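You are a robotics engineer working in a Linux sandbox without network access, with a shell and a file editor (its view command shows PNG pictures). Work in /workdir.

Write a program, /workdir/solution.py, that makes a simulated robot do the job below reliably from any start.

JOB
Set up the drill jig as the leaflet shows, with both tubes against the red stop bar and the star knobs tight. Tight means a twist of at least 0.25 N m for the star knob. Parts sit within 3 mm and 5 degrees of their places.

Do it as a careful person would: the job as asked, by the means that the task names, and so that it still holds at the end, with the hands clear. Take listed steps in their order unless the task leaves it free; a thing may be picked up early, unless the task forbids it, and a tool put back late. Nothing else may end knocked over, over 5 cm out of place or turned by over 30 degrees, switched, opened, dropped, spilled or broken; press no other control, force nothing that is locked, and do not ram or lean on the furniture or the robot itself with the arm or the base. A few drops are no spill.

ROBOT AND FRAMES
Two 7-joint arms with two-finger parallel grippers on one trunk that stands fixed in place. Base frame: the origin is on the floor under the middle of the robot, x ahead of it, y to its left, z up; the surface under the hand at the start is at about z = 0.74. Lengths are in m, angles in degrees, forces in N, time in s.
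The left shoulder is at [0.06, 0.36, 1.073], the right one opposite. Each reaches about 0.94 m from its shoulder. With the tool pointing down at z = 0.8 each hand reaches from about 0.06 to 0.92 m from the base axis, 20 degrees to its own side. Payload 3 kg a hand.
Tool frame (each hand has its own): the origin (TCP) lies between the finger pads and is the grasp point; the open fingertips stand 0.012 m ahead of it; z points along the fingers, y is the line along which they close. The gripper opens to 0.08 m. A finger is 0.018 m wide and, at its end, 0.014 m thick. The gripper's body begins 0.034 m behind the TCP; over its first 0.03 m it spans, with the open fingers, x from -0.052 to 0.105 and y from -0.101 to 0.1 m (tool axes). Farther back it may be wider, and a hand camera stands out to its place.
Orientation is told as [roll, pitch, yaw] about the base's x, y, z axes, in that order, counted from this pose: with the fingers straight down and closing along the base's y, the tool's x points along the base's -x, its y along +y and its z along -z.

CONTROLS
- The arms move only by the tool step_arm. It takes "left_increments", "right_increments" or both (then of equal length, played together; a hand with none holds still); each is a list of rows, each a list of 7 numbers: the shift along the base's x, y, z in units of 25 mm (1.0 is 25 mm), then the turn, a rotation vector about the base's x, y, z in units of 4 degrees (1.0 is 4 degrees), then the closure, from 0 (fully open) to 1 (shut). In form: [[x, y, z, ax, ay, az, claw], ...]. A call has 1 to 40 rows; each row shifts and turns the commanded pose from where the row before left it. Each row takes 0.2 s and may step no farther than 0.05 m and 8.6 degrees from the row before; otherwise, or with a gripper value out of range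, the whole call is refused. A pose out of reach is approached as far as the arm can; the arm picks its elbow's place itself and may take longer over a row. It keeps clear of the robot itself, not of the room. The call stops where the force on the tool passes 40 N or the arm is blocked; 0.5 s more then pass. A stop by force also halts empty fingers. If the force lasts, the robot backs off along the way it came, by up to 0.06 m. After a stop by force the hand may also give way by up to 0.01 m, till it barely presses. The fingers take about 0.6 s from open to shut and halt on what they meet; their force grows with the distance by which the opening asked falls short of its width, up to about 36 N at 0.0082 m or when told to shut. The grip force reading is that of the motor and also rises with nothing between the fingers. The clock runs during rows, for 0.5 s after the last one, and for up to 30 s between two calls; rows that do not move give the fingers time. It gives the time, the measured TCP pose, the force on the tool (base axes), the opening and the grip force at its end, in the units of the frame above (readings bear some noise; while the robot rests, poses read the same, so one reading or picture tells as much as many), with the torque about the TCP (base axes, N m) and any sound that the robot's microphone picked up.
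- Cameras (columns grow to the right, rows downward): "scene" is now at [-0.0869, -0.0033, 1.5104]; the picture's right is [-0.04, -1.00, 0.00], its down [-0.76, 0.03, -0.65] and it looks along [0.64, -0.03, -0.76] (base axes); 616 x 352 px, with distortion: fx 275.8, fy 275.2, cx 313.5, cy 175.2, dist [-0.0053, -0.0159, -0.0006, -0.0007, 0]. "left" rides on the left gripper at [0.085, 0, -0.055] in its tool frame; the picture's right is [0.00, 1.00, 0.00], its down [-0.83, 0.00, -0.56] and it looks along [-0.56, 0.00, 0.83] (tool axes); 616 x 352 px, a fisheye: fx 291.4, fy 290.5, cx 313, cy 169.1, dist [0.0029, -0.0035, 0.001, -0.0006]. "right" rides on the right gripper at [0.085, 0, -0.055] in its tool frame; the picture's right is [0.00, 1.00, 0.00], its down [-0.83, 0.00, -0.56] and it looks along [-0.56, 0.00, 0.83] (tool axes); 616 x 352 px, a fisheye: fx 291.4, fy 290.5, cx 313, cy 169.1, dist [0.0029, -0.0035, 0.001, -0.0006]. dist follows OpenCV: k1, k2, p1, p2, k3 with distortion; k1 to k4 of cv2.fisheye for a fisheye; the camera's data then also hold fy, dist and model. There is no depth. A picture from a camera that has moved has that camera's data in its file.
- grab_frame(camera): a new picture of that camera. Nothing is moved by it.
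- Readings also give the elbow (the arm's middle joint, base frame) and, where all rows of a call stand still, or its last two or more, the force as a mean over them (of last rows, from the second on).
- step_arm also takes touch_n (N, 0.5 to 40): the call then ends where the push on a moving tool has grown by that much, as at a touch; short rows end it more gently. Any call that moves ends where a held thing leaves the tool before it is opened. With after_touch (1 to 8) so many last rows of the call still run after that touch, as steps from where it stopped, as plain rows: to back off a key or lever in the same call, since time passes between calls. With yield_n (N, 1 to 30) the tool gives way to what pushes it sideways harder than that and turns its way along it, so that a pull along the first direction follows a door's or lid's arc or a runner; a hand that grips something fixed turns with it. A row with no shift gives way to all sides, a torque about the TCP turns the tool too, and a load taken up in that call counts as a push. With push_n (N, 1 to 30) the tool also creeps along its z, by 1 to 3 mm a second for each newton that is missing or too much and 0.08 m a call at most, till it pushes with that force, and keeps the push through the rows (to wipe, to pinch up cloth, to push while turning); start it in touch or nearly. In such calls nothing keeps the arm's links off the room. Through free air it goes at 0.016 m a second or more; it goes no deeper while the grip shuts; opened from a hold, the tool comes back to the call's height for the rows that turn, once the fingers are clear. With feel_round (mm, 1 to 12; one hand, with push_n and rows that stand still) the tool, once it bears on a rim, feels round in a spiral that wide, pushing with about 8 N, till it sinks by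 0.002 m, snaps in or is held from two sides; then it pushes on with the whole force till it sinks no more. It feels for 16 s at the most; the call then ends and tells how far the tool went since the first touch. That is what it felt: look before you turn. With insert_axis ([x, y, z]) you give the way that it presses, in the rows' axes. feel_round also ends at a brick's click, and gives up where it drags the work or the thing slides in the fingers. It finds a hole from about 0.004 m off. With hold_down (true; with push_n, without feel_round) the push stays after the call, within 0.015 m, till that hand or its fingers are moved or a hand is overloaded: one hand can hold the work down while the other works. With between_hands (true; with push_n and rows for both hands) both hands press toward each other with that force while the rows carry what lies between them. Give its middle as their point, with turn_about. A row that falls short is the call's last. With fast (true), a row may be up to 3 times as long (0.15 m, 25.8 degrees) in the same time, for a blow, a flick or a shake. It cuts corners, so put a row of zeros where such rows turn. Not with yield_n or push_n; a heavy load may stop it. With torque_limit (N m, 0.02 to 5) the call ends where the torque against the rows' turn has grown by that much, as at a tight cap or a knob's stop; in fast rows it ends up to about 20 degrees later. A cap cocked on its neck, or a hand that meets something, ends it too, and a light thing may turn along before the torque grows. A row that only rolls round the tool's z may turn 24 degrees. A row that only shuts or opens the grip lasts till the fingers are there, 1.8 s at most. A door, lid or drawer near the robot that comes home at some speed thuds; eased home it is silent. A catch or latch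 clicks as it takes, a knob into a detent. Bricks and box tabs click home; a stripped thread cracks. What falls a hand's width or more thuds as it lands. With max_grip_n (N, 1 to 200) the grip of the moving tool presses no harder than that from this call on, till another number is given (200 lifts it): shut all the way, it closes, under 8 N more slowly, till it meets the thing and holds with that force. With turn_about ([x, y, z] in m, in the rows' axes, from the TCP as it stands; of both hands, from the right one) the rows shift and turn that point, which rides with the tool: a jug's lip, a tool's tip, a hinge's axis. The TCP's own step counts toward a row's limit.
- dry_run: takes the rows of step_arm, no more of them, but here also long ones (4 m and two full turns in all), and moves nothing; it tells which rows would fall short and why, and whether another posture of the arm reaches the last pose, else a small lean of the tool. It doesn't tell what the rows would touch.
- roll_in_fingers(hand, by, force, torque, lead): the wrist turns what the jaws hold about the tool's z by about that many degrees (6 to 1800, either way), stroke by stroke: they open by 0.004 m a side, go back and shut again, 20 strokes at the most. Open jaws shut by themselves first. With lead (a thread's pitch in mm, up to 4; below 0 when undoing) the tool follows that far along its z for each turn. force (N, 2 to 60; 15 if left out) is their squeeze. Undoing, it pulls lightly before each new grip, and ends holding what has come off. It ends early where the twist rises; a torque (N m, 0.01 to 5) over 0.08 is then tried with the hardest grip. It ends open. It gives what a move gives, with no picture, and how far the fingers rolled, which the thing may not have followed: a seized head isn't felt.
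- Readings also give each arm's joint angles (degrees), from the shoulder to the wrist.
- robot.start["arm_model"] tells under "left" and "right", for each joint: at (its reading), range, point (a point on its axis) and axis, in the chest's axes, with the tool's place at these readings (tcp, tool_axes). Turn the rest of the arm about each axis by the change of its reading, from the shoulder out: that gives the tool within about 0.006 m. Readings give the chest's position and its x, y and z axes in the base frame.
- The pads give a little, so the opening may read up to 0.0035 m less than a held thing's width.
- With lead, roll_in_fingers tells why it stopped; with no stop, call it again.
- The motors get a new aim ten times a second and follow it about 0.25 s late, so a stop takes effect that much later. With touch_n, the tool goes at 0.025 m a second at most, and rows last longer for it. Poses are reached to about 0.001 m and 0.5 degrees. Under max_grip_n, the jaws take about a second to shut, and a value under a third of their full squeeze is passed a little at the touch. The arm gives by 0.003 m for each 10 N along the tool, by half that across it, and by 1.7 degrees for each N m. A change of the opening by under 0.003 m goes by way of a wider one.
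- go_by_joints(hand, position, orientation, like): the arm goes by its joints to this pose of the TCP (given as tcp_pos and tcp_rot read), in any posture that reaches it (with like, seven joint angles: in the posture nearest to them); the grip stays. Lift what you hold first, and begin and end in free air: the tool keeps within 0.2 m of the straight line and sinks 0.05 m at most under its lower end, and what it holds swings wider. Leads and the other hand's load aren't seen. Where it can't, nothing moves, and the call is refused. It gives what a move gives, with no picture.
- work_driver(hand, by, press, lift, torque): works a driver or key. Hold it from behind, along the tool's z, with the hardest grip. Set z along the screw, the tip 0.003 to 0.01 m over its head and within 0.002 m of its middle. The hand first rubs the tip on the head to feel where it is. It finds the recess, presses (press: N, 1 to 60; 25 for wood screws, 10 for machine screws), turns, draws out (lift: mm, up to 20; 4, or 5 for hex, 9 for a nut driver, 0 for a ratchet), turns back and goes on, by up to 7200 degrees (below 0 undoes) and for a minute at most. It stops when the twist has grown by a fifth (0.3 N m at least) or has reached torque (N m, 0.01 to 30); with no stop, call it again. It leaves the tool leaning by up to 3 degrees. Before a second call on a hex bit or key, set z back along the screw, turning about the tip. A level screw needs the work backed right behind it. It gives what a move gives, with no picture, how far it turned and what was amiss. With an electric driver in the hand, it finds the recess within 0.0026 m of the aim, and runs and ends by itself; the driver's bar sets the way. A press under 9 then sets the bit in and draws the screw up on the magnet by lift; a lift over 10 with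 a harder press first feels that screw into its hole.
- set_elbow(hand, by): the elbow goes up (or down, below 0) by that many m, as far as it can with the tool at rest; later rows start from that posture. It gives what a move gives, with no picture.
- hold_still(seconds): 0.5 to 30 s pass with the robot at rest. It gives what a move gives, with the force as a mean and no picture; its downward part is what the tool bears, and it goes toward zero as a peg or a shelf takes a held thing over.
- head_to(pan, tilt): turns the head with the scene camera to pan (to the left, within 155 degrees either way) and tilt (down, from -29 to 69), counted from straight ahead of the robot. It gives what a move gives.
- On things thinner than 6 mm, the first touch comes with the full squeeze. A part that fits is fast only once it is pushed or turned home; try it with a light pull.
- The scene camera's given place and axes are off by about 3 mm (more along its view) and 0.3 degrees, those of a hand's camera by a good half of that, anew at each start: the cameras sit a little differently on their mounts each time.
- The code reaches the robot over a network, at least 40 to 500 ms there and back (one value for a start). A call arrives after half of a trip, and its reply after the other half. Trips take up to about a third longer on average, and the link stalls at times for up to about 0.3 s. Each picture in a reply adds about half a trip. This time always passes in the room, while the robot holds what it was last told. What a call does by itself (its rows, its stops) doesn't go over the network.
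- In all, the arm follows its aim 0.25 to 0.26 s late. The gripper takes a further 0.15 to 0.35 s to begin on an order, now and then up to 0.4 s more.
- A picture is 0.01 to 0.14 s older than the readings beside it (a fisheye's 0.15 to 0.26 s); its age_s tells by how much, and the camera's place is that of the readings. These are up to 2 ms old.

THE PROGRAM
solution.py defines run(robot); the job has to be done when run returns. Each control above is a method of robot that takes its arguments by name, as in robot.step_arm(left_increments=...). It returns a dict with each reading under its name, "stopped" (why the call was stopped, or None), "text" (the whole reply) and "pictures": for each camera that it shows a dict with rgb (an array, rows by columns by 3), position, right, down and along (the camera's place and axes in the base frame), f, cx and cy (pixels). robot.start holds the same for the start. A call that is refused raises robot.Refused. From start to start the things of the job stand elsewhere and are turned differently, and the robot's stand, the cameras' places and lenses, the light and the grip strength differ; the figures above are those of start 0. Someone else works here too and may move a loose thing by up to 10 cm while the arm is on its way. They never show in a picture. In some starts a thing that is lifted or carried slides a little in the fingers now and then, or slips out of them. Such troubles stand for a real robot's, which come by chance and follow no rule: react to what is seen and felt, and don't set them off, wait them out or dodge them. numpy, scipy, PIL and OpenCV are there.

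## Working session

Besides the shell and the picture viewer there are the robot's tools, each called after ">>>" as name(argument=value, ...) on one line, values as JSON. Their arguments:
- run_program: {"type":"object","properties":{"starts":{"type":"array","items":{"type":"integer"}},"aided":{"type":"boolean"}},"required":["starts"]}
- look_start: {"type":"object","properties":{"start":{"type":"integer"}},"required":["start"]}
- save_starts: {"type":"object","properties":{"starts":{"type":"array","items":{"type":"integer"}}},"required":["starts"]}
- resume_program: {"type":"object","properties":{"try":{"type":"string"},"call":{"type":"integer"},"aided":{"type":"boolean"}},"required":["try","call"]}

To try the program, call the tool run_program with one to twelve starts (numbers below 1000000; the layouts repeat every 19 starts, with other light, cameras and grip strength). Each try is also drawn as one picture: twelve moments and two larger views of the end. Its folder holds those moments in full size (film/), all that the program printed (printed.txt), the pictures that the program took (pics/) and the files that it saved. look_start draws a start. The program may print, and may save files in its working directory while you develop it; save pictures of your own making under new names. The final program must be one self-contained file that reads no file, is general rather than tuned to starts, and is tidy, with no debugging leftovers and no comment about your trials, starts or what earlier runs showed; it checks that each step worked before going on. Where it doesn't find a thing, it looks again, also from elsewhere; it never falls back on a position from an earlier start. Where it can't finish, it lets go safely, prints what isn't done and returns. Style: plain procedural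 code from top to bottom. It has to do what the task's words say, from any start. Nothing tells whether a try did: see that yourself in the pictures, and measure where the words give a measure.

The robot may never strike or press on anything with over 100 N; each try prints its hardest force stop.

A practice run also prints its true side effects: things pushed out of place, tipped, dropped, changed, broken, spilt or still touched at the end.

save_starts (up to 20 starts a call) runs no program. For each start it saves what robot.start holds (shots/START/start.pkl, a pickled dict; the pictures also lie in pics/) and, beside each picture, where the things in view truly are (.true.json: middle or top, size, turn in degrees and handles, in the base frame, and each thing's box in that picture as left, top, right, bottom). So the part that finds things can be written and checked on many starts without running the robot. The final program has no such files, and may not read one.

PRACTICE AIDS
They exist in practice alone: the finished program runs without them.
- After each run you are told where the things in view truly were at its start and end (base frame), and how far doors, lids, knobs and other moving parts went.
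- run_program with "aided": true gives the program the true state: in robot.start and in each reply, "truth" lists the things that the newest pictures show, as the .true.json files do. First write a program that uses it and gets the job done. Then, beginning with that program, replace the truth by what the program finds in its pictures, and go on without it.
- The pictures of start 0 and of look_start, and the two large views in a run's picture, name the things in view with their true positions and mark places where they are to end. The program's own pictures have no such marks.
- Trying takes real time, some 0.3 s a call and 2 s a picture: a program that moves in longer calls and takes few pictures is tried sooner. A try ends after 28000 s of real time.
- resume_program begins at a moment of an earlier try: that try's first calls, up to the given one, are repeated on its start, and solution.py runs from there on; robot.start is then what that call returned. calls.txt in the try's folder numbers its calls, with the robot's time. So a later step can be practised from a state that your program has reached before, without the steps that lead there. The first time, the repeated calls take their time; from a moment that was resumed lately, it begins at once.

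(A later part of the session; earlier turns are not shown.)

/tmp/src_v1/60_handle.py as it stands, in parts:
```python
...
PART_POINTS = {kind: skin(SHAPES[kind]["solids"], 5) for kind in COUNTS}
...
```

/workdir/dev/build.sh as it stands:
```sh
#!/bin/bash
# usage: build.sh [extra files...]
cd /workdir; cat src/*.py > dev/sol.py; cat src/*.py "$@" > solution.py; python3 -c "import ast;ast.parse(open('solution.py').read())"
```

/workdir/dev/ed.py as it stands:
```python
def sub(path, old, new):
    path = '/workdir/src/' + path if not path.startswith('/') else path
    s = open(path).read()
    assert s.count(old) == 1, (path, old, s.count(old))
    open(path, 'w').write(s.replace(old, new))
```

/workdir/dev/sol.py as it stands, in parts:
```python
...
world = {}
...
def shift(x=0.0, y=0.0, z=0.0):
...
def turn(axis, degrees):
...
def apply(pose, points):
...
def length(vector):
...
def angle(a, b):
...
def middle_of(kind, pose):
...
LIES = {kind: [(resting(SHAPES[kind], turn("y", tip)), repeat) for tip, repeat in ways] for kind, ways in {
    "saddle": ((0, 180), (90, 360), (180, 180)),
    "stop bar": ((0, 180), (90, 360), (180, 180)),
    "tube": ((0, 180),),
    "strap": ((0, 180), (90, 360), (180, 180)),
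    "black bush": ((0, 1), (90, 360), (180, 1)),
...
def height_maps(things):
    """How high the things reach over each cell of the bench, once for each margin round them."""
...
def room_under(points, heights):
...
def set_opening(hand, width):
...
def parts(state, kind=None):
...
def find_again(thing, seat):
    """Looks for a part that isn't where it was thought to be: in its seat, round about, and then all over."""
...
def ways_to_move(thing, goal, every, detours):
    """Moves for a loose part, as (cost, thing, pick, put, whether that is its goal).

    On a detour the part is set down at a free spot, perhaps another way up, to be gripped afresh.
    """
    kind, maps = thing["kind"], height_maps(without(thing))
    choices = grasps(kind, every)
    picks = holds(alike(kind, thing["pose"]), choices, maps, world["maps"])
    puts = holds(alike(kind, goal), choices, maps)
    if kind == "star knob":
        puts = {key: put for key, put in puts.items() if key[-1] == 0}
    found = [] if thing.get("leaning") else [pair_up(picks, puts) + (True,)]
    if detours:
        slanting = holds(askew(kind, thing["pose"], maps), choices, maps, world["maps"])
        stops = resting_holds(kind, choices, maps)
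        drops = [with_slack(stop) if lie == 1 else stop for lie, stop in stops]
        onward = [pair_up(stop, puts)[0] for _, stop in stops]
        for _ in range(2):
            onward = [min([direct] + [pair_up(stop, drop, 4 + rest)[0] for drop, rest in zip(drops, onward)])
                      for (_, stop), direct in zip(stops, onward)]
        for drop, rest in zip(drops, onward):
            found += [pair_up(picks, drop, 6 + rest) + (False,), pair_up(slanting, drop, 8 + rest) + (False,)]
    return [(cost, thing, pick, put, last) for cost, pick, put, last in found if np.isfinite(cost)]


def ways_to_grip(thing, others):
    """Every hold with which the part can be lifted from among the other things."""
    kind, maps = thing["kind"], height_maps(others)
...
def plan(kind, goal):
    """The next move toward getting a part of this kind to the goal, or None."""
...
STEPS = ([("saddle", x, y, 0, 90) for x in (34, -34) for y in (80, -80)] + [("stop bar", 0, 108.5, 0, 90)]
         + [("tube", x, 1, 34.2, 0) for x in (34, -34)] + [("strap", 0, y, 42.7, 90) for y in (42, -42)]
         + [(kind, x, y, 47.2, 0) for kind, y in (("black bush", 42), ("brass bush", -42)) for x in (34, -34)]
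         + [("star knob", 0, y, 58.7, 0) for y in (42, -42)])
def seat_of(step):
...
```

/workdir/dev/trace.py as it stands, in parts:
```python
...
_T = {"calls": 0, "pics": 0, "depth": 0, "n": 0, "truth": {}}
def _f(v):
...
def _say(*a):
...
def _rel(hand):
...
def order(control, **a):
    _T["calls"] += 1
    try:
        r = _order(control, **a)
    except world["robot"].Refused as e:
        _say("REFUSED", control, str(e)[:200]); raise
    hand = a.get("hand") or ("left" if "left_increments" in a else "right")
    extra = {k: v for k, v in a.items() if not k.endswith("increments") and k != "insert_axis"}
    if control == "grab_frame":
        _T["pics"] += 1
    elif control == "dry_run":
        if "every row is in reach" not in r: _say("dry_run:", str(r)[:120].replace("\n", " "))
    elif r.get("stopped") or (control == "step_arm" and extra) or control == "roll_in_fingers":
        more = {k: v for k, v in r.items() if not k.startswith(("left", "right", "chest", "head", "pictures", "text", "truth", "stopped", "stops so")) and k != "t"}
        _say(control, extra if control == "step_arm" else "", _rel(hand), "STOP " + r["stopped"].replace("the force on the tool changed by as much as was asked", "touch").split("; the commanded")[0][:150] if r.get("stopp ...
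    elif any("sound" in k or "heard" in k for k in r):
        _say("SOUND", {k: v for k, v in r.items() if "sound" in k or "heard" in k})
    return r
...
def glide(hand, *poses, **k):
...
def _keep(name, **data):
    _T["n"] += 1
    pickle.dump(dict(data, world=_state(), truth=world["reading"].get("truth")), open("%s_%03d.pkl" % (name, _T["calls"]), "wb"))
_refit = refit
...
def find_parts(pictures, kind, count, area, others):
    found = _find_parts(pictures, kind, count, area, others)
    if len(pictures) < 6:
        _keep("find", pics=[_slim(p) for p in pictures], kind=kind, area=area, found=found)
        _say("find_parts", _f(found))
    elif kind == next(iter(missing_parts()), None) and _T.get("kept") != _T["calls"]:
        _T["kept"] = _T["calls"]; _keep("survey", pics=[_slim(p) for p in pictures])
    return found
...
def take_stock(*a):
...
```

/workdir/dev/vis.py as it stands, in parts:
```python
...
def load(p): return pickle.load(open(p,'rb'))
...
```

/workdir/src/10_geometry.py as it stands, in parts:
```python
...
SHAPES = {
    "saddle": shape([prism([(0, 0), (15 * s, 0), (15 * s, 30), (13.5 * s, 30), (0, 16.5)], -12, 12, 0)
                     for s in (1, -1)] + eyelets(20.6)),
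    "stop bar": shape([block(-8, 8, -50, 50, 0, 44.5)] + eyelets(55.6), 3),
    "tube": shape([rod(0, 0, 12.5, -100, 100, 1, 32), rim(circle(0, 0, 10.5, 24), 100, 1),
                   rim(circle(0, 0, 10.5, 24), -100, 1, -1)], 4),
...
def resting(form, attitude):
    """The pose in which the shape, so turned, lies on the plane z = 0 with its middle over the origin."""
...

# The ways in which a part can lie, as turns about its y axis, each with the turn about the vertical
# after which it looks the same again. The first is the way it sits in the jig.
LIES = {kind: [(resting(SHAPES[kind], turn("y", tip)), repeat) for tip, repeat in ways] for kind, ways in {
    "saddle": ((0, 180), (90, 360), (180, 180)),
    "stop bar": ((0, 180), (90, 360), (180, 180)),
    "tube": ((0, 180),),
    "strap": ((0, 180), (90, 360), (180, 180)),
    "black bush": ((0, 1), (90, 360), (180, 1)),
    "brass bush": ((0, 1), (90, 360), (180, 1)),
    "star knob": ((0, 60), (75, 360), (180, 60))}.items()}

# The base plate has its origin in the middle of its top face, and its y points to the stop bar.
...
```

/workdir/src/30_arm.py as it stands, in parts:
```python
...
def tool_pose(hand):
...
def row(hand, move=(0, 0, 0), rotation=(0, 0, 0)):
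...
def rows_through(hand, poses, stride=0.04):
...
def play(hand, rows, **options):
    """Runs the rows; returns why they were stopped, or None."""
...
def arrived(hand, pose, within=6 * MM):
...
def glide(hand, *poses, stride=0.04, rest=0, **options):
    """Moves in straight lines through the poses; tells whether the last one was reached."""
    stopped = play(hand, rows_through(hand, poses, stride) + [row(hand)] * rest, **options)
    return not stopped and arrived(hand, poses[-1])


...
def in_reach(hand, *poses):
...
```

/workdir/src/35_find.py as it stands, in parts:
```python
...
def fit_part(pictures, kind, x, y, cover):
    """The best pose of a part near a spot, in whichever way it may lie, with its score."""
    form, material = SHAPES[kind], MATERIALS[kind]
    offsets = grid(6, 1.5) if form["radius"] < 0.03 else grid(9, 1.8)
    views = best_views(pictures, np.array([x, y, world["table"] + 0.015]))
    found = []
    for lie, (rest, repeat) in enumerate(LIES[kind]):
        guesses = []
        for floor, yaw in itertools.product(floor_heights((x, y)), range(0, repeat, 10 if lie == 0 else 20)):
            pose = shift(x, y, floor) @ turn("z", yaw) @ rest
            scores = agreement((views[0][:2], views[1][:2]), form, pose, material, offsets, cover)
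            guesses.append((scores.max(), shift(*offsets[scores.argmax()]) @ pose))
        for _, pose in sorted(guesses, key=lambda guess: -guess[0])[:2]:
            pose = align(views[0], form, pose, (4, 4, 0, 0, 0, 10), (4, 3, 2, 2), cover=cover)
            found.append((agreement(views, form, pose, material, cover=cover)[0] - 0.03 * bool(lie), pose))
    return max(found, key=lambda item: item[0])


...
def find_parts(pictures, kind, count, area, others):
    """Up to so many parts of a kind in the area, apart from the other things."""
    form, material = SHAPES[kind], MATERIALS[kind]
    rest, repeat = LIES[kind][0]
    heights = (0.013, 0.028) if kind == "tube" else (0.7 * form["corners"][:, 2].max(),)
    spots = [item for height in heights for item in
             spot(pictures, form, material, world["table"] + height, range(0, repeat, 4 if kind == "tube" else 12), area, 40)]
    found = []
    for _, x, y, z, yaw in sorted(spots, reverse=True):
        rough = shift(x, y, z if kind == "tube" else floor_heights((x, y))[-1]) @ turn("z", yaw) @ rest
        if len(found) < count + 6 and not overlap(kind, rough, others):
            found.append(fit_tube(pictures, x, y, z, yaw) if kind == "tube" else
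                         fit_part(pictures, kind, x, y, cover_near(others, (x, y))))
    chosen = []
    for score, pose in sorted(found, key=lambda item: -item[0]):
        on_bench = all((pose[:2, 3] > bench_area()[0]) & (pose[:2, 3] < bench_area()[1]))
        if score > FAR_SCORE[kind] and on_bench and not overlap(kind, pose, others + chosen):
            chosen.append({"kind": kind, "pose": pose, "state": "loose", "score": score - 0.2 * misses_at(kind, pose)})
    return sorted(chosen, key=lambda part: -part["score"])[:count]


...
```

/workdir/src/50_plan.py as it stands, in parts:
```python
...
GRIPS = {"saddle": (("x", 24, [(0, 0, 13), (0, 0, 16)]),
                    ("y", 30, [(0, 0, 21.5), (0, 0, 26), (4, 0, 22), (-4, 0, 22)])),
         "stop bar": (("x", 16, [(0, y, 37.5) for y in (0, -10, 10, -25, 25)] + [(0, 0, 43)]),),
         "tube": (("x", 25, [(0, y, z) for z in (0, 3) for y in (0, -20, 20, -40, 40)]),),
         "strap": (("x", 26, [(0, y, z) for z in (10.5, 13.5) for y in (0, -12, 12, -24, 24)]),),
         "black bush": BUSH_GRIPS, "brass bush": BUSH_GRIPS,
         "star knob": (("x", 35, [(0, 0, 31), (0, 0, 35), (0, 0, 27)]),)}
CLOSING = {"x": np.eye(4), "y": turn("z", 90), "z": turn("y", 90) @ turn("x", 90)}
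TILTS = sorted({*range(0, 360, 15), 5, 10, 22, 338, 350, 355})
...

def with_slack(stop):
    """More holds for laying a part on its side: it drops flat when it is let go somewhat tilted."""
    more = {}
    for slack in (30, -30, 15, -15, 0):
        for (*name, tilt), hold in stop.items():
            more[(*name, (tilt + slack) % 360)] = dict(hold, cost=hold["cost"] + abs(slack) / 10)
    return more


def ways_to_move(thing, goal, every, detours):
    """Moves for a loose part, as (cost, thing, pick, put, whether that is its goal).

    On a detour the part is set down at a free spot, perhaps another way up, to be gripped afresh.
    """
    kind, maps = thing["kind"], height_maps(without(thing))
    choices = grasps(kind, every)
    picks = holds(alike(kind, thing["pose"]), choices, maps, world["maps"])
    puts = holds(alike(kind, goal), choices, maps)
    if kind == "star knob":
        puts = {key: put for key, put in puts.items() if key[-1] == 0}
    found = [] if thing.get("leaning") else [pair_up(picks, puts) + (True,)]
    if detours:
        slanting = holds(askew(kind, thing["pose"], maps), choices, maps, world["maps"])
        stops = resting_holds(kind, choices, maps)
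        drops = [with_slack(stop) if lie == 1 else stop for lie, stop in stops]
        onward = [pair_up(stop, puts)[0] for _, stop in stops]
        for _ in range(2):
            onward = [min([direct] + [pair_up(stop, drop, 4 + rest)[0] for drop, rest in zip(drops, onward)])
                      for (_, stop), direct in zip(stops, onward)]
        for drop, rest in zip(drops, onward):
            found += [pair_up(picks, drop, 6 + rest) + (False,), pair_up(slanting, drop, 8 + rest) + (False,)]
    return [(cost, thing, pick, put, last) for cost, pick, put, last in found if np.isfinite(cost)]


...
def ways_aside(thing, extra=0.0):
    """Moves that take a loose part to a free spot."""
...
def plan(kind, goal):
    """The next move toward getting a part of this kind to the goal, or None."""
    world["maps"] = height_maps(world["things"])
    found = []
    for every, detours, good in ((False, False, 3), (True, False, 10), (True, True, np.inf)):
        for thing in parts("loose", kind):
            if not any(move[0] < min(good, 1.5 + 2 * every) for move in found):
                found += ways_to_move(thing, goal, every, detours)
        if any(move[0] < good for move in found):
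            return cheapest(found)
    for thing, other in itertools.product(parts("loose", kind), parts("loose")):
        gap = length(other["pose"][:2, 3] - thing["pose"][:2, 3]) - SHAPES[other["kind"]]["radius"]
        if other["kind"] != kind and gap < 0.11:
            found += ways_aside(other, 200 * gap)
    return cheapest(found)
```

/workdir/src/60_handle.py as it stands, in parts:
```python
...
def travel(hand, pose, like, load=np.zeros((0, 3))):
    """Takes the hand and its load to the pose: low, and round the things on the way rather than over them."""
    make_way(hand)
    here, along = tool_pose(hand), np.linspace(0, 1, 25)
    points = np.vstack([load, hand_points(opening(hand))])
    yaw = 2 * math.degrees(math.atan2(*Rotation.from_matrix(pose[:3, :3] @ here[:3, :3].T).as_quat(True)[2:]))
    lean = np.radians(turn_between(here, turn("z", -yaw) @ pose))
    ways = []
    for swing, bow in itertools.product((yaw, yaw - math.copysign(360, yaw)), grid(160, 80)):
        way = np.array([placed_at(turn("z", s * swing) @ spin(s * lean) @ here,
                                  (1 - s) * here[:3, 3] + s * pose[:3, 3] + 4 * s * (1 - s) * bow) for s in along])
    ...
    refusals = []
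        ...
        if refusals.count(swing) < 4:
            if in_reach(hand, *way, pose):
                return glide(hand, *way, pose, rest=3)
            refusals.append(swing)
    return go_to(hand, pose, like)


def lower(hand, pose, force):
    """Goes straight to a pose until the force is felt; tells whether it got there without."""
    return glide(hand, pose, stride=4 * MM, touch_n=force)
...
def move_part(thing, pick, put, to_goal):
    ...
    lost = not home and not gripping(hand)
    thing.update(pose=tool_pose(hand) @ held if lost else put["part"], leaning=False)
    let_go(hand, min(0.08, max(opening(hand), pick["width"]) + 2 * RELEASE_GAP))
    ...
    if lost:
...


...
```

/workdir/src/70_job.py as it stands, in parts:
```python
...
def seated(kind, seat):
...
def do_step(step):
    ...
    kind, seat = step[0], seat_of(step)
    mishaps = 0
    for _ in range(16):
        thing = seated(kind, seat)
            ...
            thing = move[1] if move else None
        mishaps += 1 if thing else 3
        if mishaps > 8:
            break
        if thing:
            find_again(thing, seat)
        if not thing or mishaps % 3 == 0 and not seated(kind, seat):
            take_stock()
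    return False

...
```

```bash
cd /workdir/dev && python3 - <<'EOF'
from ed import sub
sub('30_arm.py', '''    stopped = play(hand, rows_through(hand, poses, stride) + [row(hand)] * rest, **options)
    return not stopped and arrived(hand, poses[-1])
''', '''    for _ in range(2):
        if play(hand, rows_through(hand, poses, stride) + [row(hand)] * rest, **options):
            return False
        if arrived(hand, poses[-1]):
            return True
        if length(tool_pose(hand)[:3, 3] - poses[-1][:3, 3]) > 0.02:
            break
        poses = poses[-1:]
    return False
''')
sub('60_handle.py', '''            if in_reach(hand, *way, pose):
                return glide(hand, *way, pose, rest=3)
            refusals.append(swing)
''', '''            if in_reach(hand, *way, pose):
                if glide(hand, *way, pose, rest=3):
                    return True
                if world["reading"]["stopped"]:
                    return False
                break
            refusals.append(swing)
''')
EOF
./build.sh dev/trace.py; cat > t22.py <<'EOF'
"""can each part be righted from each lie, anywhere?"""
from data import *
import sys, time
def f(h): return '%s n%s t%.0f c%.1f' % (h['hand'][0], h['name'], angle(h['tool'][:3,2],(0,0,-1)), h['cost'])
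rng = np.random.default_rng(int(sys.argv[1])); N = int(sys.argv[2]); kinds = sys.argv[3:] or ['saddle','stop bar','strap','black bush','star knob']
files = sorted(glob.glob('/workdir/runs/01[78]_start*/world_00_*.pkl'))
for kind in kinds:
  n = max(i for i, s in enumerate(STEPS) if s[0] == kind)
  for lie in (1, 2):
    for trial in range(N):
        fn = files[rng.integers(len(files))]
        world.clear(); world.update(pickle.load(open(fn, 'rb'))); world['failures'] = []
        later = [s[0] for s in STEPS[n+1:]]
        world['things'] = parts('fixed') + [dict(kind=s[0], pose=seat_of(s), state='fitted') for s in STEPS[:n]] + [t for t in parts('loose') if t['kind'] in later]
        maps = height_maps(world['things'])
        while True:
            p = world['plate'][:2, 3] + rng.uniform((-0.2, -0.35), (0.12, 0.35))
            pose = shift(*p, world['table']) @ turn('z', rng.uniform(0, 360)) @ LIES[kind][lie][0]
            if room_under(apply(pose, PART_POINTS[kind]), maps[2]).min() > -0.001 and p[0] > 0.28: break
        th = dict(kind=kind, pose=pose, state='loose'); world['things'].append(th)
        line = '%s lie%d %s %s:' % (kind, lie, fn.split('/')[3][4:], np.round((p - world['plate'][:2, 3]) * 1000)); t0 = time.time()
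        for _ in range(5):
            r = plan(kind, seat_of(STEPS[n]))
            if r is None: line += ' NONE'; break
            cost, thing, pick, put, last = r
            line += ' [%s%.0f %s > %s]' % ('' if thing is th else thing['kind'], cost, f(pick), f(put)[-9:])
            thing['pose'] = put['part']
            if last: break
        else: line += ' LOOP'
        print(line, '%.0fs' % (time.time() - t0), flush=True)
EOF
export OMP_NUM_THREADS=1; python3 t22.py 0 3 saddle 'stop bar' strap > /tmp/a.txt & python3 t22.py 0 3 'black bush' 'star knob' > /tmp/b.txt; wait; cat /tmp/a.txt /tmp/b.txt
```

```text
saddle lie1 start41 [ 60. 289.]: [strap0 l n(0, (0, 0, 10.5), 0) t0 c0.0 > ) t0 c0.2] [strap14 l n(0, (0, 0, 10.5), 0) t0 c0.2 > ) t0 c0.0] [strap13 l n(0, (0, 0, 10.5), 0) t0 c0.0 > ) t0 c0.2] [strap14 l n(0, (0, 0, 10.5), 0) t0 c0.2 > ) t0 c0.0] [strap13 l n(0, (0, 0, 10.5), 0) t0 c0.0 > ) t0 c0.2] LOOP 22s
saddle lie1 start31 [-189.  161.]: NONE 2s
saddle lie1 start38 [-75. 273.]: [stop bar10 l n(0, (0, 0, 37.5), 0) t0 c0.0 > ) t0 c0.0] [strap13 l n(0, (0, 0, 10.5), 0) t0 c0.4 > ) t0 c0.0] [strap18 l n(0, (0, 0, 10.5), 0) t0 c0.0 > ) t0 c0.0] [strap11 l n(0, (0, 0, 10.5), 0) t0 c0.0 > ) t0 c0.0] [strap18 l n(0, (0, 0, 10.5), 0) t0 c0.0 > ) t0 c0.0] LOOP 27s
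saddle lie2 start41 [-181. -115.]: [black bush7 l n(0, (0, 0, 21.3), 0) t0 c0.0 > ) t0 c0.0] [brass bush19 r n(0, (0, 0, 21.3), 0) t0 c0.0 > ) t0 c0.0] NONE 19s
saddle lie2 start41 [-166.   90.]: [brass bush16 r n(0, (0, 0, 21.3), 0) t0 c0.0 > ) t0 c0.0] [brass bush16 r n(0, (0, 0, 21.3), 0) t0 c0.0 > ) t0 c0.0] NONE 18s
saddle lie2 start23 [-59. 318.]: [strap10 l n(0, (0, 0, 10.5), 0) t0 c0.1 > ) t0 c0.0] [strap16 l n(0, (0, 0, 10.5), 0) t0 c0.0 > ) t0 c0.0] NONE 11s
stop bar lie1 start38 [ -2. 347.]: [strap20 l n(0, (0, 0, 10.5), 0) t0 c0.0 > ) t0 c0.0] [strap19 l n(0, (0, 0, 10.5), 0) t0 c0.0 > ) t0 c0.0] [strap14 l n(0, (0, 0, 10.5), 0) t0 c0.0 > ) t0 c0.0] [strap19 l n(0, (0, 0, 10.5), 0) t0 c0.0 > ) t0 c0.0] [strap14 l n(0, (0, 0, 10.5), 0) t0 c0.0 > ) t0 c0.0] LOOP 19s
stop bar lie1 start23 [-163.  160.]: [strap22 l n(0, (0, 0, 10.5), 0) t0 c0.1 > ) t0 c0.0] NONE 5s
stop bar lie1 start31 [-195.  255.]: NONE 1s
stop bar lie2 start44 [-126.  211.]: NONE 1s
stop bar lie2 start44 [-187.  162.]: NONE 1s
stop bar lie2 start21 [-191.  153.]: [black bush6 l n(0, (0, 0, 21.3), 0) t0 c1.0 > ) t0 c0.0] NONE 5s
strap lie1 start38 [-36. 300.]: NONE 1s
strap lie1 start41 [-62. 326.]: NONE 1s
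strap lie1 start41 [-123.  272.]: NONE 1s
strap lie2 start21 [-160. -148.]: [star knob12 l n(0, (0, 0, 31), 0) t0 c0.0 > ) t0 c0.0] NONE 4s
strap lie2 start41 [-68. 223.]: NONE 1s
strap lie2 start27 [-10. 244.]: NONE 1s
black bush lie1 start41 [ 60. 289.]: [6 l n(0, (0, -4, 24.5), 60) t30 c3.0 >  t60 c2.8] 1s
black bush lie1 start31 [-189.  161.]: [5 l n(0, (0, -4, 24.5), 45) t45 c3.0 >  t45 c2.4] 1s
black bush lie1 start38 [119. 337.]: [5 l n(0, (0, -4, 24.5), 45) t45 c2.8 >  t45 c2.4] 1s
black bush lie2 start41 [-157.  155.]: [20 l n(1, (0, 4, -0.5), 210) t30 c3.1 >  t45 c5.1] [6 l n(0, (0, -4, 24.5), 60) t30 c3.5 >  t60 c2.8] 8s
black bush lie2 start23 [-45. 273.]: [20 l n(1, (0, 4, -0.5), 210) t30 c3.0 >  t45 c5.6] [5 r n(0, (0, 4, 24.5), 285) t15 c1.6 >  t75 c3.8] 8s
black bush lie2 start21 [  85. -191.]: [21 r n(1, (0, 4, -0.5), 210) t30 c3.2 >  t30 c6.1] [6 r n(0, (0, 4, 24.5), 285) t15 c1.9 >  t75 c4.0] 8s
star knob lie1 start38 [ 66. 201.]: [10 l n(0, (0, 0, 31), 315) t30 c1.7 >  t45 c1.9] [0 l n(0, (0, 0, 31), 0) t0 c0.0 > ) t0 c0.0] 2s
star knob lie1 start38 [-152.  -35.]: [17 r n(0, (0, 0, 31), 240) t45 c2.0 >  t45 c1.9] [10 r n(0, (0, 0, 31), 300) t15 c1.2 >  t60 c2.4] [0 r n(0, (0, 0, 31), 0) t0 c0.0 > ) t0 c0.0] 4s
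star knob lie1 start31 [-183.  -67.]: [9 r n(0, (0, 0, 31), 30) t45 c1.9 >  t30 c1.5] [0 r n(0, (0, 0, 31), 0) t0 c0.0 > ) t0 c0.0] 2s
star knob lie2 start50 [-171.   56.]: NONE 2s
star knob lie2 start44 [-136.  309.]: NONE 2s
star knob lie2 start31 [-166.   90.]: NONE 2s
```

```bash
cd /workdir/dev && grep -n "LIES" ../src/*.py | cut -c1-150 && python3 - <<'EOF'
from ed import sub
sub('10_geometry.py', '''# The ways in which a part can lie, as turns about its y axis, each with the turn about the vertical
# after which it looks the same again. The first is the way it sits in the jig.
LIES = {kind: [(resting(SHAPES[kind], turn("y", tip)), repeat) for tip, repeat in ways] for kind, ways in {
    "saddle": ((0, 180), (90, 360), (180, 180)),
    "stop bar": ((0, 180), (90, 360), (180, 180)),
    "tube": ((0, 180),),
    "strap": ((0, 180), (90, 360), (180, 180)),
    "black bush": ((0, 1), (90, 360), (180, 1)),
    "brass bush": ((0, 1), (90, 360), (180, 1)),
    "star knob": ((0, 60), (75, 360), (180, 60))}.items()}
''', '''# The ways in which a part can lie; the first is the way it sits in the jig. Each has the axis and angle
# by which the part is tipped, the turn about the vertical after which it looks the same again, and the
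# slant from which it drops into that lie when it is let go.
BUSH_LIES = (("y", 0, 1, 0), ("y", 90, 360, 30), ("y", 180, 1, 0))
LIES = {kind: [(resting(SHAPES[kind], turn(axis, tip)), repeat, slack) for axis, tip, repeat, slack in ways]
        for kind, ways in {
            "saddle": (("y", 0, 180, 30), ("y", 90, 360, 30), ("y", 180, 180, 0)),
            "stop bar": (("y", 0, 180, 0), ("y", 90, 360, 0), ("y", 180, 180, 0), ("x", 108.7, 360, 0)),
            "tube": (("y", 0, 180, 0),),
            "strap": (("y", 0, 180, 15), ("y", 90, 360, 0), ("y", 180, 180, 0), ("x", 90, 360, 0)),
            "black bush": BUSH_LIES, "brass bush": BUSH_LIES,
            "star knob": (("y", 0, 60, 0), ("y", 75, 360, 30), ("y", 180, 60, 0))}.items()}
''')
sub('35_find.py', 'for lie, (rest, repeat) in enumerate(LIES[kind]):', 'for lie, (rest, repeat, _) in enumerate(LIES[kind]):')
sub('35_find.py', 'rest, repeat = LIES[kind][0]', 'rest, repeat, _ = LIES[kind][0]')
sub('50_plan.py', '''                    ("y", 30, [(0, 0, 21.5), (0, 0, 26), (4, 0, 22), (-4, 0, 22)])),
         "stop bar": (("x", 16, [(0, y, 37.5) for y in (0, -10, 10, -25, 25)] + [(0, 0, 43)]),),''',
'''                    ("y", 30, [(0, 0, 21.5), (0, 0, 26), (4, 0, 22), (-4, 0, 22)]),
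                    ("y", 54.7, [(x, 0, 4) for x in (0, -3, 3)])),
         "stop bar": (("x", 16, [(0, y, 37.5) for y in (0, -10, 10, -25, 25)] + [(0, 0, 43)]),
                      ("z", 44.5, [(x, y, 22.25) for y in (0, -20, 20) for x in (-5, 5)])),''')
sub('50_plan.py', '''for y in (0, -12, 12, -24, 24)]),),''', '''for y in (0, -12, 12, -24, 24)]),
                   ("z", 12, [(x, 0, 10) for x in (0, -4, 4)])),''')
sub('50_plan.py', '''(0, 0, 35), (0, 0, 27)]),)}''', '''(0, 0, 35), (0, 0, 27)]),
                       ("x", 14, [(0, y, z) for z in (10, 5) for y in (0, -3, 3)]))}''')
sub('50_plan.py', '''for lie, (rest, repeat) in enumerate(LIES[kind])''', '''for lie, (rest, repeat, _) in enumerate(LIES[kind])''')
sub('50_plan.py', '''def with_slack(stop):
    """More holds for laying a part on its side: it drops flat when it is let go somewhat tilted."""
    more = {}
    for slack in (30, -30, 15, -15, 0):
        for (*name, tilt), hold in stop.items():
            more[(*name, (tilt + slack) % 360)] = dict(hold, cost=hold["cost"] + abs(slack) / 10)
    return more
''', '''def with_slack(stop, most):
    """More holds for setting a part down: those in which it is let go at a slant, to drop flat."""
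    more = {}
    for slack in sorted(range(-most, most + 1, 15), key=abs, reverse=True):
        for (*name, tilt), hold in stop.items():
            more[(*name, (tilt + slack) % 360)] = dict(hold, cost=hold["cost"] + abs(slack) / 10)
    return more
''')
sub('50_plan.py', 'drops = [with_slack(stop) if lie == 1 else stop for lie, stop in stops]', 'drops = [with_slack(stop, LIES[kind][lie][2]) for lie, stop in stops]')
sub('50_plan.py', 'if key[-1] == 0}', 'if key[1] == key[-1] == 0}')
EOF
./build.sh dev/trace.py; sed -i "s/def f(h): .*/def f(h): return '%s %s t%.0f z%.0f' % (h['hand'][0], str(h['name']).replace(' ',''), angle(h['tool'][:3,2],(0,0,-1)), h['tool'][2,3]*1000-740)/; s/f(put)\[-9:\]/f(put).split(') ')[1] + ' up%.0f' % angle(put['part'][:3,2],(0,0,1))/" t22.py
export OMP_NUM_THREADS=1; python3 t22.py 0 3 saddle 'stop bar' > /tmp/a.txt & python3 t22.py 0 3 strap 'star knob' > /tmp/b.txt; wait; cat /tmp/a.txt /tmp/b.txt
```

```text
../src/10_geometry.py:230:LIES = {kind: [(resting(SHAPES[kind], turn("y", tip)), repeat) for tip, repeat in ways] for kind, ways in {
../src/35_find.py:144:    for lie, (rest, repeat) in enumerate(LIES[kind]):
../src/35_find.py:179:    rest, repeat = LIES[kind][0]
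../src/35_find.py:213:        yaws = range(0, LIES[kind][0][1], 10)
../src/50_plan.py:131:            for spot in free_spots(kind, maps) for lie, (rest, repeat) in enumerate(LIES[kind])
saddle lie1 start41 [ 60. 289.]: [15 l (1,(0,0,21.5),285) t15 z16 > t45 z25 up0] [0 l (0,(0,0,13),0) t0 z18 > t0 z34 up0] 2s
saddle lie1 start31 [-189.  161.]: [15 l (1,(0,0,21.5),285) t15 z16 > t45 z25 up0] [0 r (0,(0,0,13),0) t0 z18 > t0 z34 up0] 3s
saddle lie1 start38 [-75. 273.]: [14 l (1,(0,0,21.5),285) t15 z17 > t45 z25 up0] [0 l (0,(0,0,13),0) t0 z18 > t0 z34 up0] 3s
saddle lie2 start41 [-181. -115.]: [28 l (2,(0,0,4),135) t45 z29 > t15 z16 up90] [14 l (1,(4,0,22),45) t45 z19 > t30 z26 up0] [0 l (0,(0,0,13),0) t0 z18 > t0 z34 up0] 5s
saddle lie2 start41 [-166.   90.]: [28 l (2,(0,0,4),135) t45 z29 > t15 z16 up90] [14 l (1,(4,0,22),45) t45 z19 > t30 z26 up0] [0 l (0,(0,0,13),0) t0 z18 > t0 z34 up0] 5s
saddle lie2 start23 [-59. 318.]: [28 l (2,(3,0,4),135) t45 z29 > t30 z19 up90] [14 l (1,(0,0,21.5),285) t15 z16 > t45 z24 up0] [0 l (0,(0,0,13),0) t0 z17 > t0 z33 up0] 5s
stop bar lie1 start38 [ -2. 347.]: [16 l (1,(-5,0,22.25),120) t30 z17 > t62 z57 up109] [5 l (0,(0,0,43),45) t64 z50 > t45 z62 up0] 4s
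stop bar lie1 start23 [-163.  160.]: [16 l (1,(-5,0,22.25),120) t30 z17 > t62 z56 up109] [5 l (0,(0,0,43),45) t64 z50 > t45 z62 up0] 4s
stop bar lie1 start31 [-195.  255.]: [17 l (1,(-5,0,22.25),120) t30 z17 > t62 z57 up109] [5 l (0,(0,0,43),45) t64 z50 > t45 z62 up0] 4s
stop bar lie2 start44 [-126.  211.]: NONE 4s
stop bar lie2 start44 [-187.  162.]: NONE 4s
stop bar lie2 start21 [-191.  153.]: [black bush6 l (0,(0,0,21.3),0) t0 z26 > t0 z26 up0] NONE 10s
strap lie1 start41 [ 60. 289.]: [18 l (1,(-4,0,10),45) t45 z20 > t45 z52 up90] [4 l (0,(0,0,10.5),15) t75 z50 > t15 z74 up0] 4s
strap lie1 start31 [-189.  161.]: [17 l (1,(-4,0,10),45) t45 z20 > t45 z52 up90] [4 l (0,(0,0,10.5),30) t60 z51 > t30 z73 up0] 4s
strap lie1 start38 [119. 337.]: [16 l (1,(0,0,10),105) t15 z18 > t75 z50 up90] [4 l (0,(0,0,10.5),15) t75 z50 > t15 z74 up0] 4s
strap lie2 start41 [-157.  155.]: NONE 4s
strap lie2 start23 [-45. 273.]: NONE 3s
strap lie2 start21 [-173.  233.]: [black bush19 l (0,(0,0,21.3),0) t0 z26 > t0 z26 up0] [black bush15 l (0,(0,0,21.3),0) t0 z26 > t0 z26 up0] [black bush15 l (0,(0,0,21.3),0) t0 z26 > t0 z26 up0] [black bush15 l (0,(0,0,21.3),0) t0 z26 > t0 z26 up0] [black bush15 l (0,(0,0,21.3),0) t0 z26 > t0 z26 up0] LOOP 40s
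star knob lie1 start21 [-152.  -35.]: [17 r (0,(0,0,31),255) t30 z22 > t30 z22 up75] [10 r (0,(0,0,31),300) t15 z22 > t60 z33 up0] [0 r (0,(0,0,31),0) t0 z35 > t0 z110 up0] 8s
star knob lie1 start50 [  1. 299.]: [10 l (0,(0,0,31),300) t15 z22 > t60 z33 up0] [0 l (0,(0,0,31),0) t0 z35 > t0 z110 up0] 4s
star knob lie1 start23 [118. 314.]: [10 l (0,(0,0,31),315) t30 z22 > t45 z34 up0] [0 l (0,(0,0,31),0) t0 z35 > t0 z110 up0] 4s
star knob lie2 start44 [ 28. 302.]: [24 l (1,(0,0,10),120) t60 z29 > t15 z17 up75] [11 l (0,(0,0,35),45) t30 z23 > t45 z38 up0] [0 l (0,(0,0,31),0) t0 z36 > t0 z110 up0] 9s
star knob lie2 start50 [ 97. 328.]: [21 l (1,(0,0,10),120) t60 z29 > t30 z16 up75] [9 l (0,(0,0,31),300) t15 z22 > t60 z33 up0] [0 l (0,(0,0,31),0) t0 z35 > t0 z110 up0] 8s
star knob lie2 start31 [ 76. 337.]: [21 l (1,(0,0,10),120) t60 z29 > t30 z16 up75] [9 l (0,(0,0,31),300) t15 z22 > t60 z33 up0] [0 l (0,(0,0,31),0) t0 z36 > t0 z110 up0] 8s
```

```bash
cd /workdir/dev && python3 - <<'EOF'
from ed import sub
sub('50_plan.py', '''+ [(0, 0, 43)]),
''', '''+ [(0, 0, 43), (0, 0, 18)]),
''')
sub('50_plan.py', '''for y in (0, -12, 12, -24, 24)]),
''', '''for y in (0, -12, 12, -24, 24)] + [(0, 0, 3.5)]),
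''')
sub('50_plan.py', '''        if other["kind"] != kind and gap < 0.11:
            found += ways_aside(other, 200 * gap)''', '''        if other["kind"] != kind and gap < 0.11 and not other.get("moved"):
            found += ways_aside(other, 200 * gap)''')
sub('60_handle.py', 'leaning=False)', 'leaning=False, moved=True)')
EOF
./build.sh dev/trace.py; export OMP_NUM_THREADS=1; python3 t22.py 1 2 'stop bar' > /tmp/a.txt & python3 t22.py 1 2 strap > /tmp/b.txt; wait; cat /tmp/a.txt /tmp/b.txt; python3 - <<'EOF'
import pickle
d=pickle.load(open('/workdir/runs/018_start41/find_864.pkl','rb'))
for t in d['truth']: 
    if 'knob' in t['name'] or 'leaflet' in t['name']: print(t)
EOF
```

```text
stop bar lie1 start23 [-157.  -68.]: [16 l (1,(-5,0,22.25),120) t30 z17 > t62 z56 up109] [5 l (0,(0,0,43),45) t64 z50 > t45 z62 up0] 4s
stop bar lie1 start27 [-116.  175.]: [25 r (1,(-5,0,22.25),120) t30 z17 > t62 z57 up109] [15 r (0,(0,0,37.5),45) t64 z52 > t45 z41 up0] [1 r (0,(0,0,37.5),0) t0 z42 > t0 z58 up0] 10s
stop bar lie2 start23 [114. 323.]: [17 l (0,(0,0,18),210) t30 z30 > t41 z59 up109] [6 r (0,(0,0,37.5),45) t64 z51 > t45 z56 up0] 4s
stop bar lie2 start23 [ -0. 194.]: [17 l (0,(0,0,18),195) t15 z31 > t56 z58 up109] [6 r (0,(0,0,37.5),45) t64 z51 > t45 z56 up0] 4s
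strap lie1 start23 [-157.  -68.]: [16 l (1,(0,0,10),120) t30 z17 > t60 z51 up90] [4 l (0,(0,0,10.5),22) t68 z50 > t22 z73 up0] 4s
strap lie1 start27 [-116.  175.]: [20 r (1,(0,0,10),105) t15 z17 > t75 z50 up90] [4 r (0,(0,0,10.5),15) t75 z50 > t15 z73 up0] 5s
strap lie2 start23 [114. 323.]: [15 l (0,(0,0,3.5),210) t30 z16 > t60 z51 up90] [4 r (0,(0,0,10.5),30) t60 z51 > t30 z73 up0] 4s
strap lie2 start23 [ 19. 201.]: [17 l (0,(0,0,3.5),210) t30 z16 > t60 z51 up90] [4 r (0,(0,0,10.5),30) t60 z51 > t30 z73 up0] 4s
{'name': 'star knob', 'centre': [0.47, 0.092, 0.833], 'size': [0.037, 0.037, 0.037], 'yaw': 11.0, 'tilt': 0, 'foot_top_z': [0.814, 0.852]}
{'name': 'star knob', 'centre': [0.572, -0.152, 0.758], 'size': [0.037, 0.037, 0.037], 'yaw': 111.0, 'tilt': 180, 'foot_top_z': [0.74, 0.777]}
{'name': 'leaflet', 'centre': [0.778, 0.102, 0.873], 'size': [0.42, 0.193, 0.265], 'yaw': -96.0, 'tilt': 0, 'foot_top_z': [0.74, 1.005]}
```

```bash
cd /workdir/dev && python3 - <<'EOF'
from ed import sub
sub('70_job.py', '''    mishaps = 0
    for _ in range(16):''', '''    mishaps = 0
    for _ in range(30):''')
sub('70_job.py', '''        mishaps += 1 if thing else 3
        if mishaps > 8:
            break
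        if thing:
            find_again(thing, seat)
        if not thing or mishaps % 3 == 0 and not seated(kind, seat):
            take_stock()''', '''        mishaps += 1 if thing else 5
        if mishaps > 14:
            break
        if thing:
            find_again(thing, seat)
        if not thing or mishaps % 5 == 0 and not seated(kind, seat):
            take_stock()''')
sub('/workdir/dev/trace.py', '''        _T["pics"] += 1
''', '''        _T["pics"] += 1
        _T["truths"] = (_T.get("truths", []) + [r.get("truth") or []])[-3:]
''')
sub('/workdir/dev/trace.py', '''truth=world["reading"].get("truth"))''', '''truth=list({str(t["centre"]): t for ts in _T.get("truths", []) for t in ts}.values()))''')
sub('/workdir/dev/trace.py', '''        _say("find_parts", _f(found))
''', '''        _say("find_parts", _f(found), ["%.2f" % t["score"] for t in found])
        near = [t for ts in _T.get("truths", []) for t in ts if kind.split()[-1] in t["name"].split()[-1] and not any(length(middle_of(o["kind"], o["pose"]) - t["centre"]) < 0.008 for o in others)]
        if near: _say("TRUE", near[-1]["centre"], "tilt", near[-1]["tilt"], "yaw", near[-1]["yaw"], "err", [round(length(middle_of(kind, t["pose"]) - near[-1]["centre"]) * 1000, 1) for t in found])
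''')
EOF
cat > drop.py <<'EOF'


# ======================================================================== practice drops
_D = {"armed": False, "rng": None, "done": set(), "p": DROP_P}
_carry2, _glide2 = carry, glide
def carry(kind, held, put, pose):
    if _D["rng"] is None: _D["rng"] = np.random.default_rng(int(abs(world["mount"]["left"][0, 3]) * 1e9) + DROP_SEED)
    n = len(parts("fitted"))
    _D["armed"] = n not in _D["done"] and _D["rng"].random() < _D["p"] and (DROP_KINDS is None or kind in DROP_KINDS)
    _D["done"].add(n)
    try: return _carry2(kind, held, put, pose)
    finally: _D["armed"] = False
def glide(hand, *poses, **k):
    if not (_D["armed"] and len(poses) > 10): return _glide2(hand, *poses, **k)
    _D["armed"] = False; rng = _D["rng"]
    i = int(rng.integers(DROP_FROM, len(poses) - 2))
    last = poses[i] @ turn("y", rng.uniform(-25, 25)) @ turn("x", rng.uniform(-12, 12))
    if not _glide2(hand, *poses[:i], shift(z=0.012) @ last): return False
    set_opening(hand, 0.08); _glide2(hand, shift(z=0.03) @ tool_pose(hand)); world["claw"][hand] = 1.0; play(hand, [row(hand)] * 2)
    _say("DROPPED at row", i, _rel(hand))
    world["reading"] = dict(world["reading"], stopped="practice drop")
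    return False
EOF
cat > mkdrop.sh <<'EOF'
#!/bin/bash
# mkdrop.sh p seed from kinds -> /tmp/drop.py
(echo; echo "DROP_P, DROP_SEED, DROP_FROM, DROP_KINDS = $1, $2, $3, ${4:-None}"; cat /workdir/dev/drop.py) > /tmp/drop.py
EOF
chmod +x mkdrop.sh; ./mkdrop.sh 0.6 0 4; ./build.sh dev/trace.py /tmp/drop.py; sed -i 's/hunt\\|END/hunt\\|DROPPED\\|TRUE \\[\\|find_parts\\|GLIDE\\|END/; s/-> False\\|//; s/find_again (\\|//' odd.sh; cat odd.sh
```

```text
#!/bin/bash
# odd.sh run-folder... : the unusual lines of the logs
for d in "$@"; do echo "== $d"; grep -n "passed its limit\|blocked\|left the tool\|REFUSED\|pick_up  -> None\|plan  -> None\|SOUND\|take_stock $\|missing {'\|Traceback\|hunt\|DROPPED\|TRUE \[\|find_parts\|GLIDE\|END" $d/log.txt | cut -c1-${W:-170} | head -${N:-40}; done
```

>>> run_program(starts=[32,52,34,35], aided=true)

```text
start 32: the program ran to its end; ended at 2752 s after 1381 calls; force stops 19, the hardest at 46 N; side effects: none; picture: runs/020_start32/film.png
truly, at the start (base frame, m): tube saddle middle [0.728, 0.129, 0.755], turned 30.0 degrees; tube saddle middle [0.603, 0.298, 0.755], turned -174.0 degrees; tube saddle middle [0.838, 0.398, 0.755], turned -160.0 degrees; tube saddle middle [0.595, 0.448, 0.755], turned -26.0 degrees; stop bar middle [0.764, 0.282, 0.762], turned 20.0 degrees; undrilled tube middle [0.64, -0.2, 0.77], turned -90.0 degrees; undrilled tube middle [0.7, -0.2, 0.77], turned -90.0 degrees; clamp strap middle [0.517, 0.302, 0.748], turned 123.0 degrees; drill bush middle [0.403, -0.053, 0.751], turned -28.0 degrees; drill bush middle [0.452, 0.2, 0.751], turned -101.0 degrees; clamp strap middle [0.637, 0.609, 0.748], turned -145.0 degrees; drill bush middle [0.5, -0.219, 0.756], turned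 37.0 degrees; drill bush middle [0.463, 0.023, 0.751], turned -141.0 degrees; star knob middle [0.427, -0.169, 0.758], turned 28.0 degrees; star knob middle [0.507, -0.335, 0.758], turned -12.0 degrees
truly, at the end (base frame, m): tube saddle middle [0.654, 0.181, 0.771], turned 90.0 degrees; tube saddle middle [0.651, 0.228, 0.768], turned 47.0 degrees; tube saddle middle [0.586, 0.18, 0.771], turned 90.0 degrees; tube saddle middle [0.654, 0.02, 0.771], turned -90.0 degrees; stop bar middle [0.764, 0.282, 0.762], turned 20.0 degrees; undrilled tube middle [0.64, -0.2, 0.77], turned -90.0 degrees; undrilled tube middle [0.7, -0.2, 0.77], turned -90.0 degrees; clamp strap middle [0.517, 0.302, 0.748], turned 123.0 degrees; drill bush middle [0.403, -0.053, 0.751], turned -28.0 degrees; drill bush middle [0.452, 0.2, 0.751], turned -101.0 degrees; clamp strap middle [0.637, 0.609, 0.748], turned -145.0 degrees; drill bush middle [0.5, -0.219, 0.756], turned 37.0 degrees; drill bush middle [0.463, 0.023, 0.751], turned -141.0 degrees; star knob middle [0.427, -0.169, 0.758], turned 28.0 degrees; star knob middle [0.507, -0.335, 0.758], turned -12.0 degrees
Not done: the saddle at (-34, -80) mm on the plate.
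Not done: the stop bar at (0, 108.5) mm on the plate.
Not done: the tube at (34, 1) mm on the plate.
Not done: the tube at (-34, 1) mm on the plate.
Not done: the strap at (0, 42) mm on the plate.
Not done: the strap at (0, -42) mm on the plate.
Not done: the black bush at (34, 42) mm on the plate.
Not done: the black bush at (-34, 42) mm on the plate.
Not done: the brass bush at (34, -42) mm on the plate.
Not done: the brass bush at (-34, -42) mm on the plate.
Not done: the star knob at (0, 42) mm on the plate.
Not done: the star knob at (0, -42) mm on the plate.

start 52: the program ran to its end; ended at 1680 s after 874 calls; force stops 0; side effects: none; picture: runs/020_start52/film.png
truly, at the start (base frame, m): tube saddle middle [0.635, 0.324, 0.755], turned -37.0 degrees; tube saddle middle [0.56, 0.385, 0.755], turned -10.0 degrees; tube saddle middle [0.592, 0.58, 0.755], turned 57.0 degrees; tube saddle middle [0.653, 0.411, 0.755], turned -14.0 degrees; stop bar middle [0.774, 0.107, 0.762], turned 20.0 degrees; undrilled tube middle [0.64, -0.2, 0.77], turned -90.0 degrees; undrilled tube middle [0.783, -0.231, 0.755], turned 126.0 degrees; clamp strap middle [0.47, 0.197, 0.748], turned -114.0 degrees; drill bush middle [0.418, 0.058, 0.751], turned 5.0 degrees; drill bush middle [0.684, -0.055, 0.751], turned 73.0 degrees; clamp strap middle [0.558, 0.47, 0.748], turned 74.0 degrees; drill bush middle [0.47, 0.117, 0.751], turned 179.0 degrees; drill bush middle [0.512, -0.03, 0.749], turned 89.0 degrees; star knob middle [0.448, -0.076, 0.758], turned -106.0 degrees; star knob middle [0.466, -0.214, 0.758], turned -175.0 degrees
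truly, at the end (base frame, m): tube saddle middle [0.654, 0.18, 0.771], turned 90.0 degrees; tube saddle middle [0.654, 0.02, 0.771], turned -90.0 degrees; tube saddle middle [0.586, 0.18, 0.771], turned -90.0 degrees; tube saddle middle [0.586, 0.02, 0.771], turned 90.0 degrees; stop bar middle [0.473, 0.379, 0.748], turned -161.0 degrees; undrilled tube middle [0.64, -0.2, 0.77], turned -90.0 degrees; undrilled tube middle [0.783, -0.231, 0.755], turned 126.0 degrees; clamp strap middle [0.47, 0.197, 0.748], turned -114.0 degrees; drill bush middle [0.418, 0.058, 0.751], turned 5.0 degrees; drill bush middle [0.684, -0.055, 0.751], turned 73.0 degrees; clamp strap middle [0.558, 0.47, 0.748], turned 74.0 degrees; drill bush middle [0.47, 0.117, 0.751], turned 179.0 degrees; drill bush middle [0.512, -0.03, 0.749], turned 89.0 degrees; star knob middle [0.448, -0.076, 0.758], turned -106.0 degrees; star knob middle [0.466, -0.214, 0.758], turned -175.0 degrees
Not done: the stop bar at (0, 108.5) mm on the plate.
Not done: the tube at (34, 1) mm on the plate.
Not done: the tube at (-34, 1) mm on the plate.
Not done: the strap at (0, 42) mm on the plate.
Not done: the strap at (0, -42) mm on the plate.
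Not done: the black bush at (34, 42) mm on the plate.
Not done: the black bush at (-34, 42) mm on the plate.
Not done: the brass bush at (34, -42) mm on the plate.
Not done: the brass bush at (-34, -42) mm on the plate.
Not done: the star knob at (0, 42) mm on the plate.
Not done: the star knob at (0, -42) mm on the plate.

start 34: the program ran to its end; ended at 2450 s after 1168 calls; force stops 1, the hardest at 40 N; side effects: none; picture: runs/020_start34/film.png
truly, at the start (base frame, m): tube saddle middle [0.75, 0.374, 0.755], turned 26.0 degrees; tube saddle middle [0.428, 0.373, 0.755], turned -53.0 degrees; tube saddle middle [0.756, 0.189, 0.755], turned -16.0 degrees; tube saddle middle [0.526, 0.216, 0.755], turned 159.0 degrees; stop bar middle [0.657, 0.278, 0.762], turned 79.0 degrees; undrilled tube middle [0.64, -0.25, 0.77], turned -90.0 degrees; undrilled tube middle [0.766, -0.314, 0.752], turned 44.0 degrees; clamp strap middle [0.556, 0.352, 0.748], turned -117.0 degrees; drill bush middle [0.439, 0.135, 0.751], turned -178.0 degrees; drill bush middle [0.783, -0.157, 0.751], turned 18.0 degrees; clamp strap middle [0.531, 0.532, 0.748], turned -126.0 degrees; drill bush middle [0.777, -0.052, 0.751], turned -79.0 degrees; drill bush middle [0.512, -0.088, 0.749], turned 93.0 degrees; star knob middle [0.499, -0.2, 0.763], turned -90.0 degrees; star knob middle [0.494, -0.381, 0.758], turned -140.0 degrees
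truly, at the end (base frame, m): tube saddle middle [0.654, 0.13, 0.771], turned 90.0 degrees; tube saddle middle [0.654, -0.03, 0.771], turned 90.0 degrees; tube saddle middle [0.586, 0.13, 0.771], turned -90.0 degrees; tube saddle middle [0.586, -0.03, 0.771], turned 90.0 degrees; stop bar middle [0.62, 0.16, 0.779], turned -90.0 degrees; undrilled tube middle [0.586, 0.052, 0.79], turned -90.0 degrees; undrilled tube middle [0.654, 0.052, 0.79], turned 90.0 degrees; clamp strap middle [0.62, 0.092, 0.806], turned -91.0 degrees; drill bush middle [0.586, 0.093, 0.815], turned 98.0 degrees; drill bush middle [0.654, 0.092, 0.815], turned -177.0 degrees; clamp strap middle [0.62, 0.008, 0.806], turned -90.0 degrees; drill bush middle [0.654, 0.008, 0.815], turned -156.0 degrees; drill bush middle [0.586, 0.009, 0.815], turned -112.0 degrees; star knob middle [0.491, 0.067, 0.754], turned -99.0 degrees; star knob middle [0.62, 0.092, 0.833], turned -121.0 degrees
Not done: the star knob at (0, -42) mm on the plate.

start 35: the program ran to its end; ended at 1655 s after 973 calls; force stops 1, the hardest at 40 N; side effects: none; picture: runs/020_start35/film.png
truly, at the start (base frame, m): tube saddle middle [0.765, -0.069, 0.755], turned 86.0 degrees; tube saddle middle [0.486, -0.011, 0.755], turned -67.0 degrees; tube saddle middle [0.534, 0.321, 0.755], turned 43.0 degrees; tube saddle middle [0.578, 0.463, 0.755], turned 159.0 degrees; stop bar middle [0.686, 0.23, 0.762], turned 71.0 degrees; undrilled tube middle [0.64, -0.3, 0.77], turned -90.0 degrees; undrilled tube middle [0.764, -0.335, 0.752], turned 91.0 degrees; clamp strap middle [0.466, 0.106, 0.748], turned 99.0 degrees; drill bush middle [0.48, -0.426, 0.751], turned -12.0 degrees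; drill bush middle [0.723, -0.149, 0.751], turned 19.0 degrees; clamp strap middle [0.822, 0.299, 0.748], turned -152.0 degrees; drill bush middle [0.4, -0.241, 0.751], turned 18.0 degrees; drill bush middle [0.693, -0.338, 0.755], turned -161.0 degrees; star knob middle [0.499, -0.25, 0.763], turned -90.0 degrees; star knob middle [0.548, -0.404, 0.758], turned 49.0 degrees
truly, at the end (base frame, m): tube saddle middle [0.654, -0.079, 0.771], turned 90.0 degrees; tube saddle middle [0.586, 0.08, 0.771], turned 90.0 degrees; tube saddle middle [0.654, 0.08, 0.771], turned 90.0 degrees; tube saddle middle [0.586, -0.08, 0.771], turned -90.0 degrees; stop bar middle [0.495, 0.303, 0.748], turned -84.0 degrees; undrilled tube middle [0.64, -0.3, 0.77], turned -90.0 degrees; undrilled tube middle [0.764, -0.335, 0.752], turned 91.0 degrees; clamp strap middle [0.466, 0.106, 0.748], turned 99.0 degrees; drill bush middle [0.48, -0.426, 0.751], turned -12.0 degrees; drill bush middle [0.723, -0.149, 0.751], turned 19.0 degrees; clamp strap middle [0.822, 0.299, 0.748], turned -152.0 degrees; drill bush middle [0.4, -0.241, 0.751], turned 18.0 degrees; drill bush middle [0.693, -0.338, 0.755], turned -161.0 degrees; star knob middle [0.499, -0.25, 0.763], turned -90.0 degrees; star knob middle [0.548, -0.404, 0.758], turned 49.0 degrees
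Not done: the stop bar at (0, 108.5) mm on the plate.
Not done: the tube at (34, 1) mm on the plate.
Not done: the tube at (-34, 1) mm on the plate.
Not done: the strap at (0, 42) mm on the plate.
Not done: the strap at (0, -42) mm on the plate.
Not done: the black bush at (34, 42) mm on the plate.
Not done: the black bush at (-34, 42) mm on the plate.
Not done: the brass bush at (34, -42) mm on the plate.
Not done: the brass bush at (-34, -42) mm on the plate.
Not done: the star knob at (0, 42) mm on the plate.
Not done: the star knob at (0, -42) mm on the plate.
```

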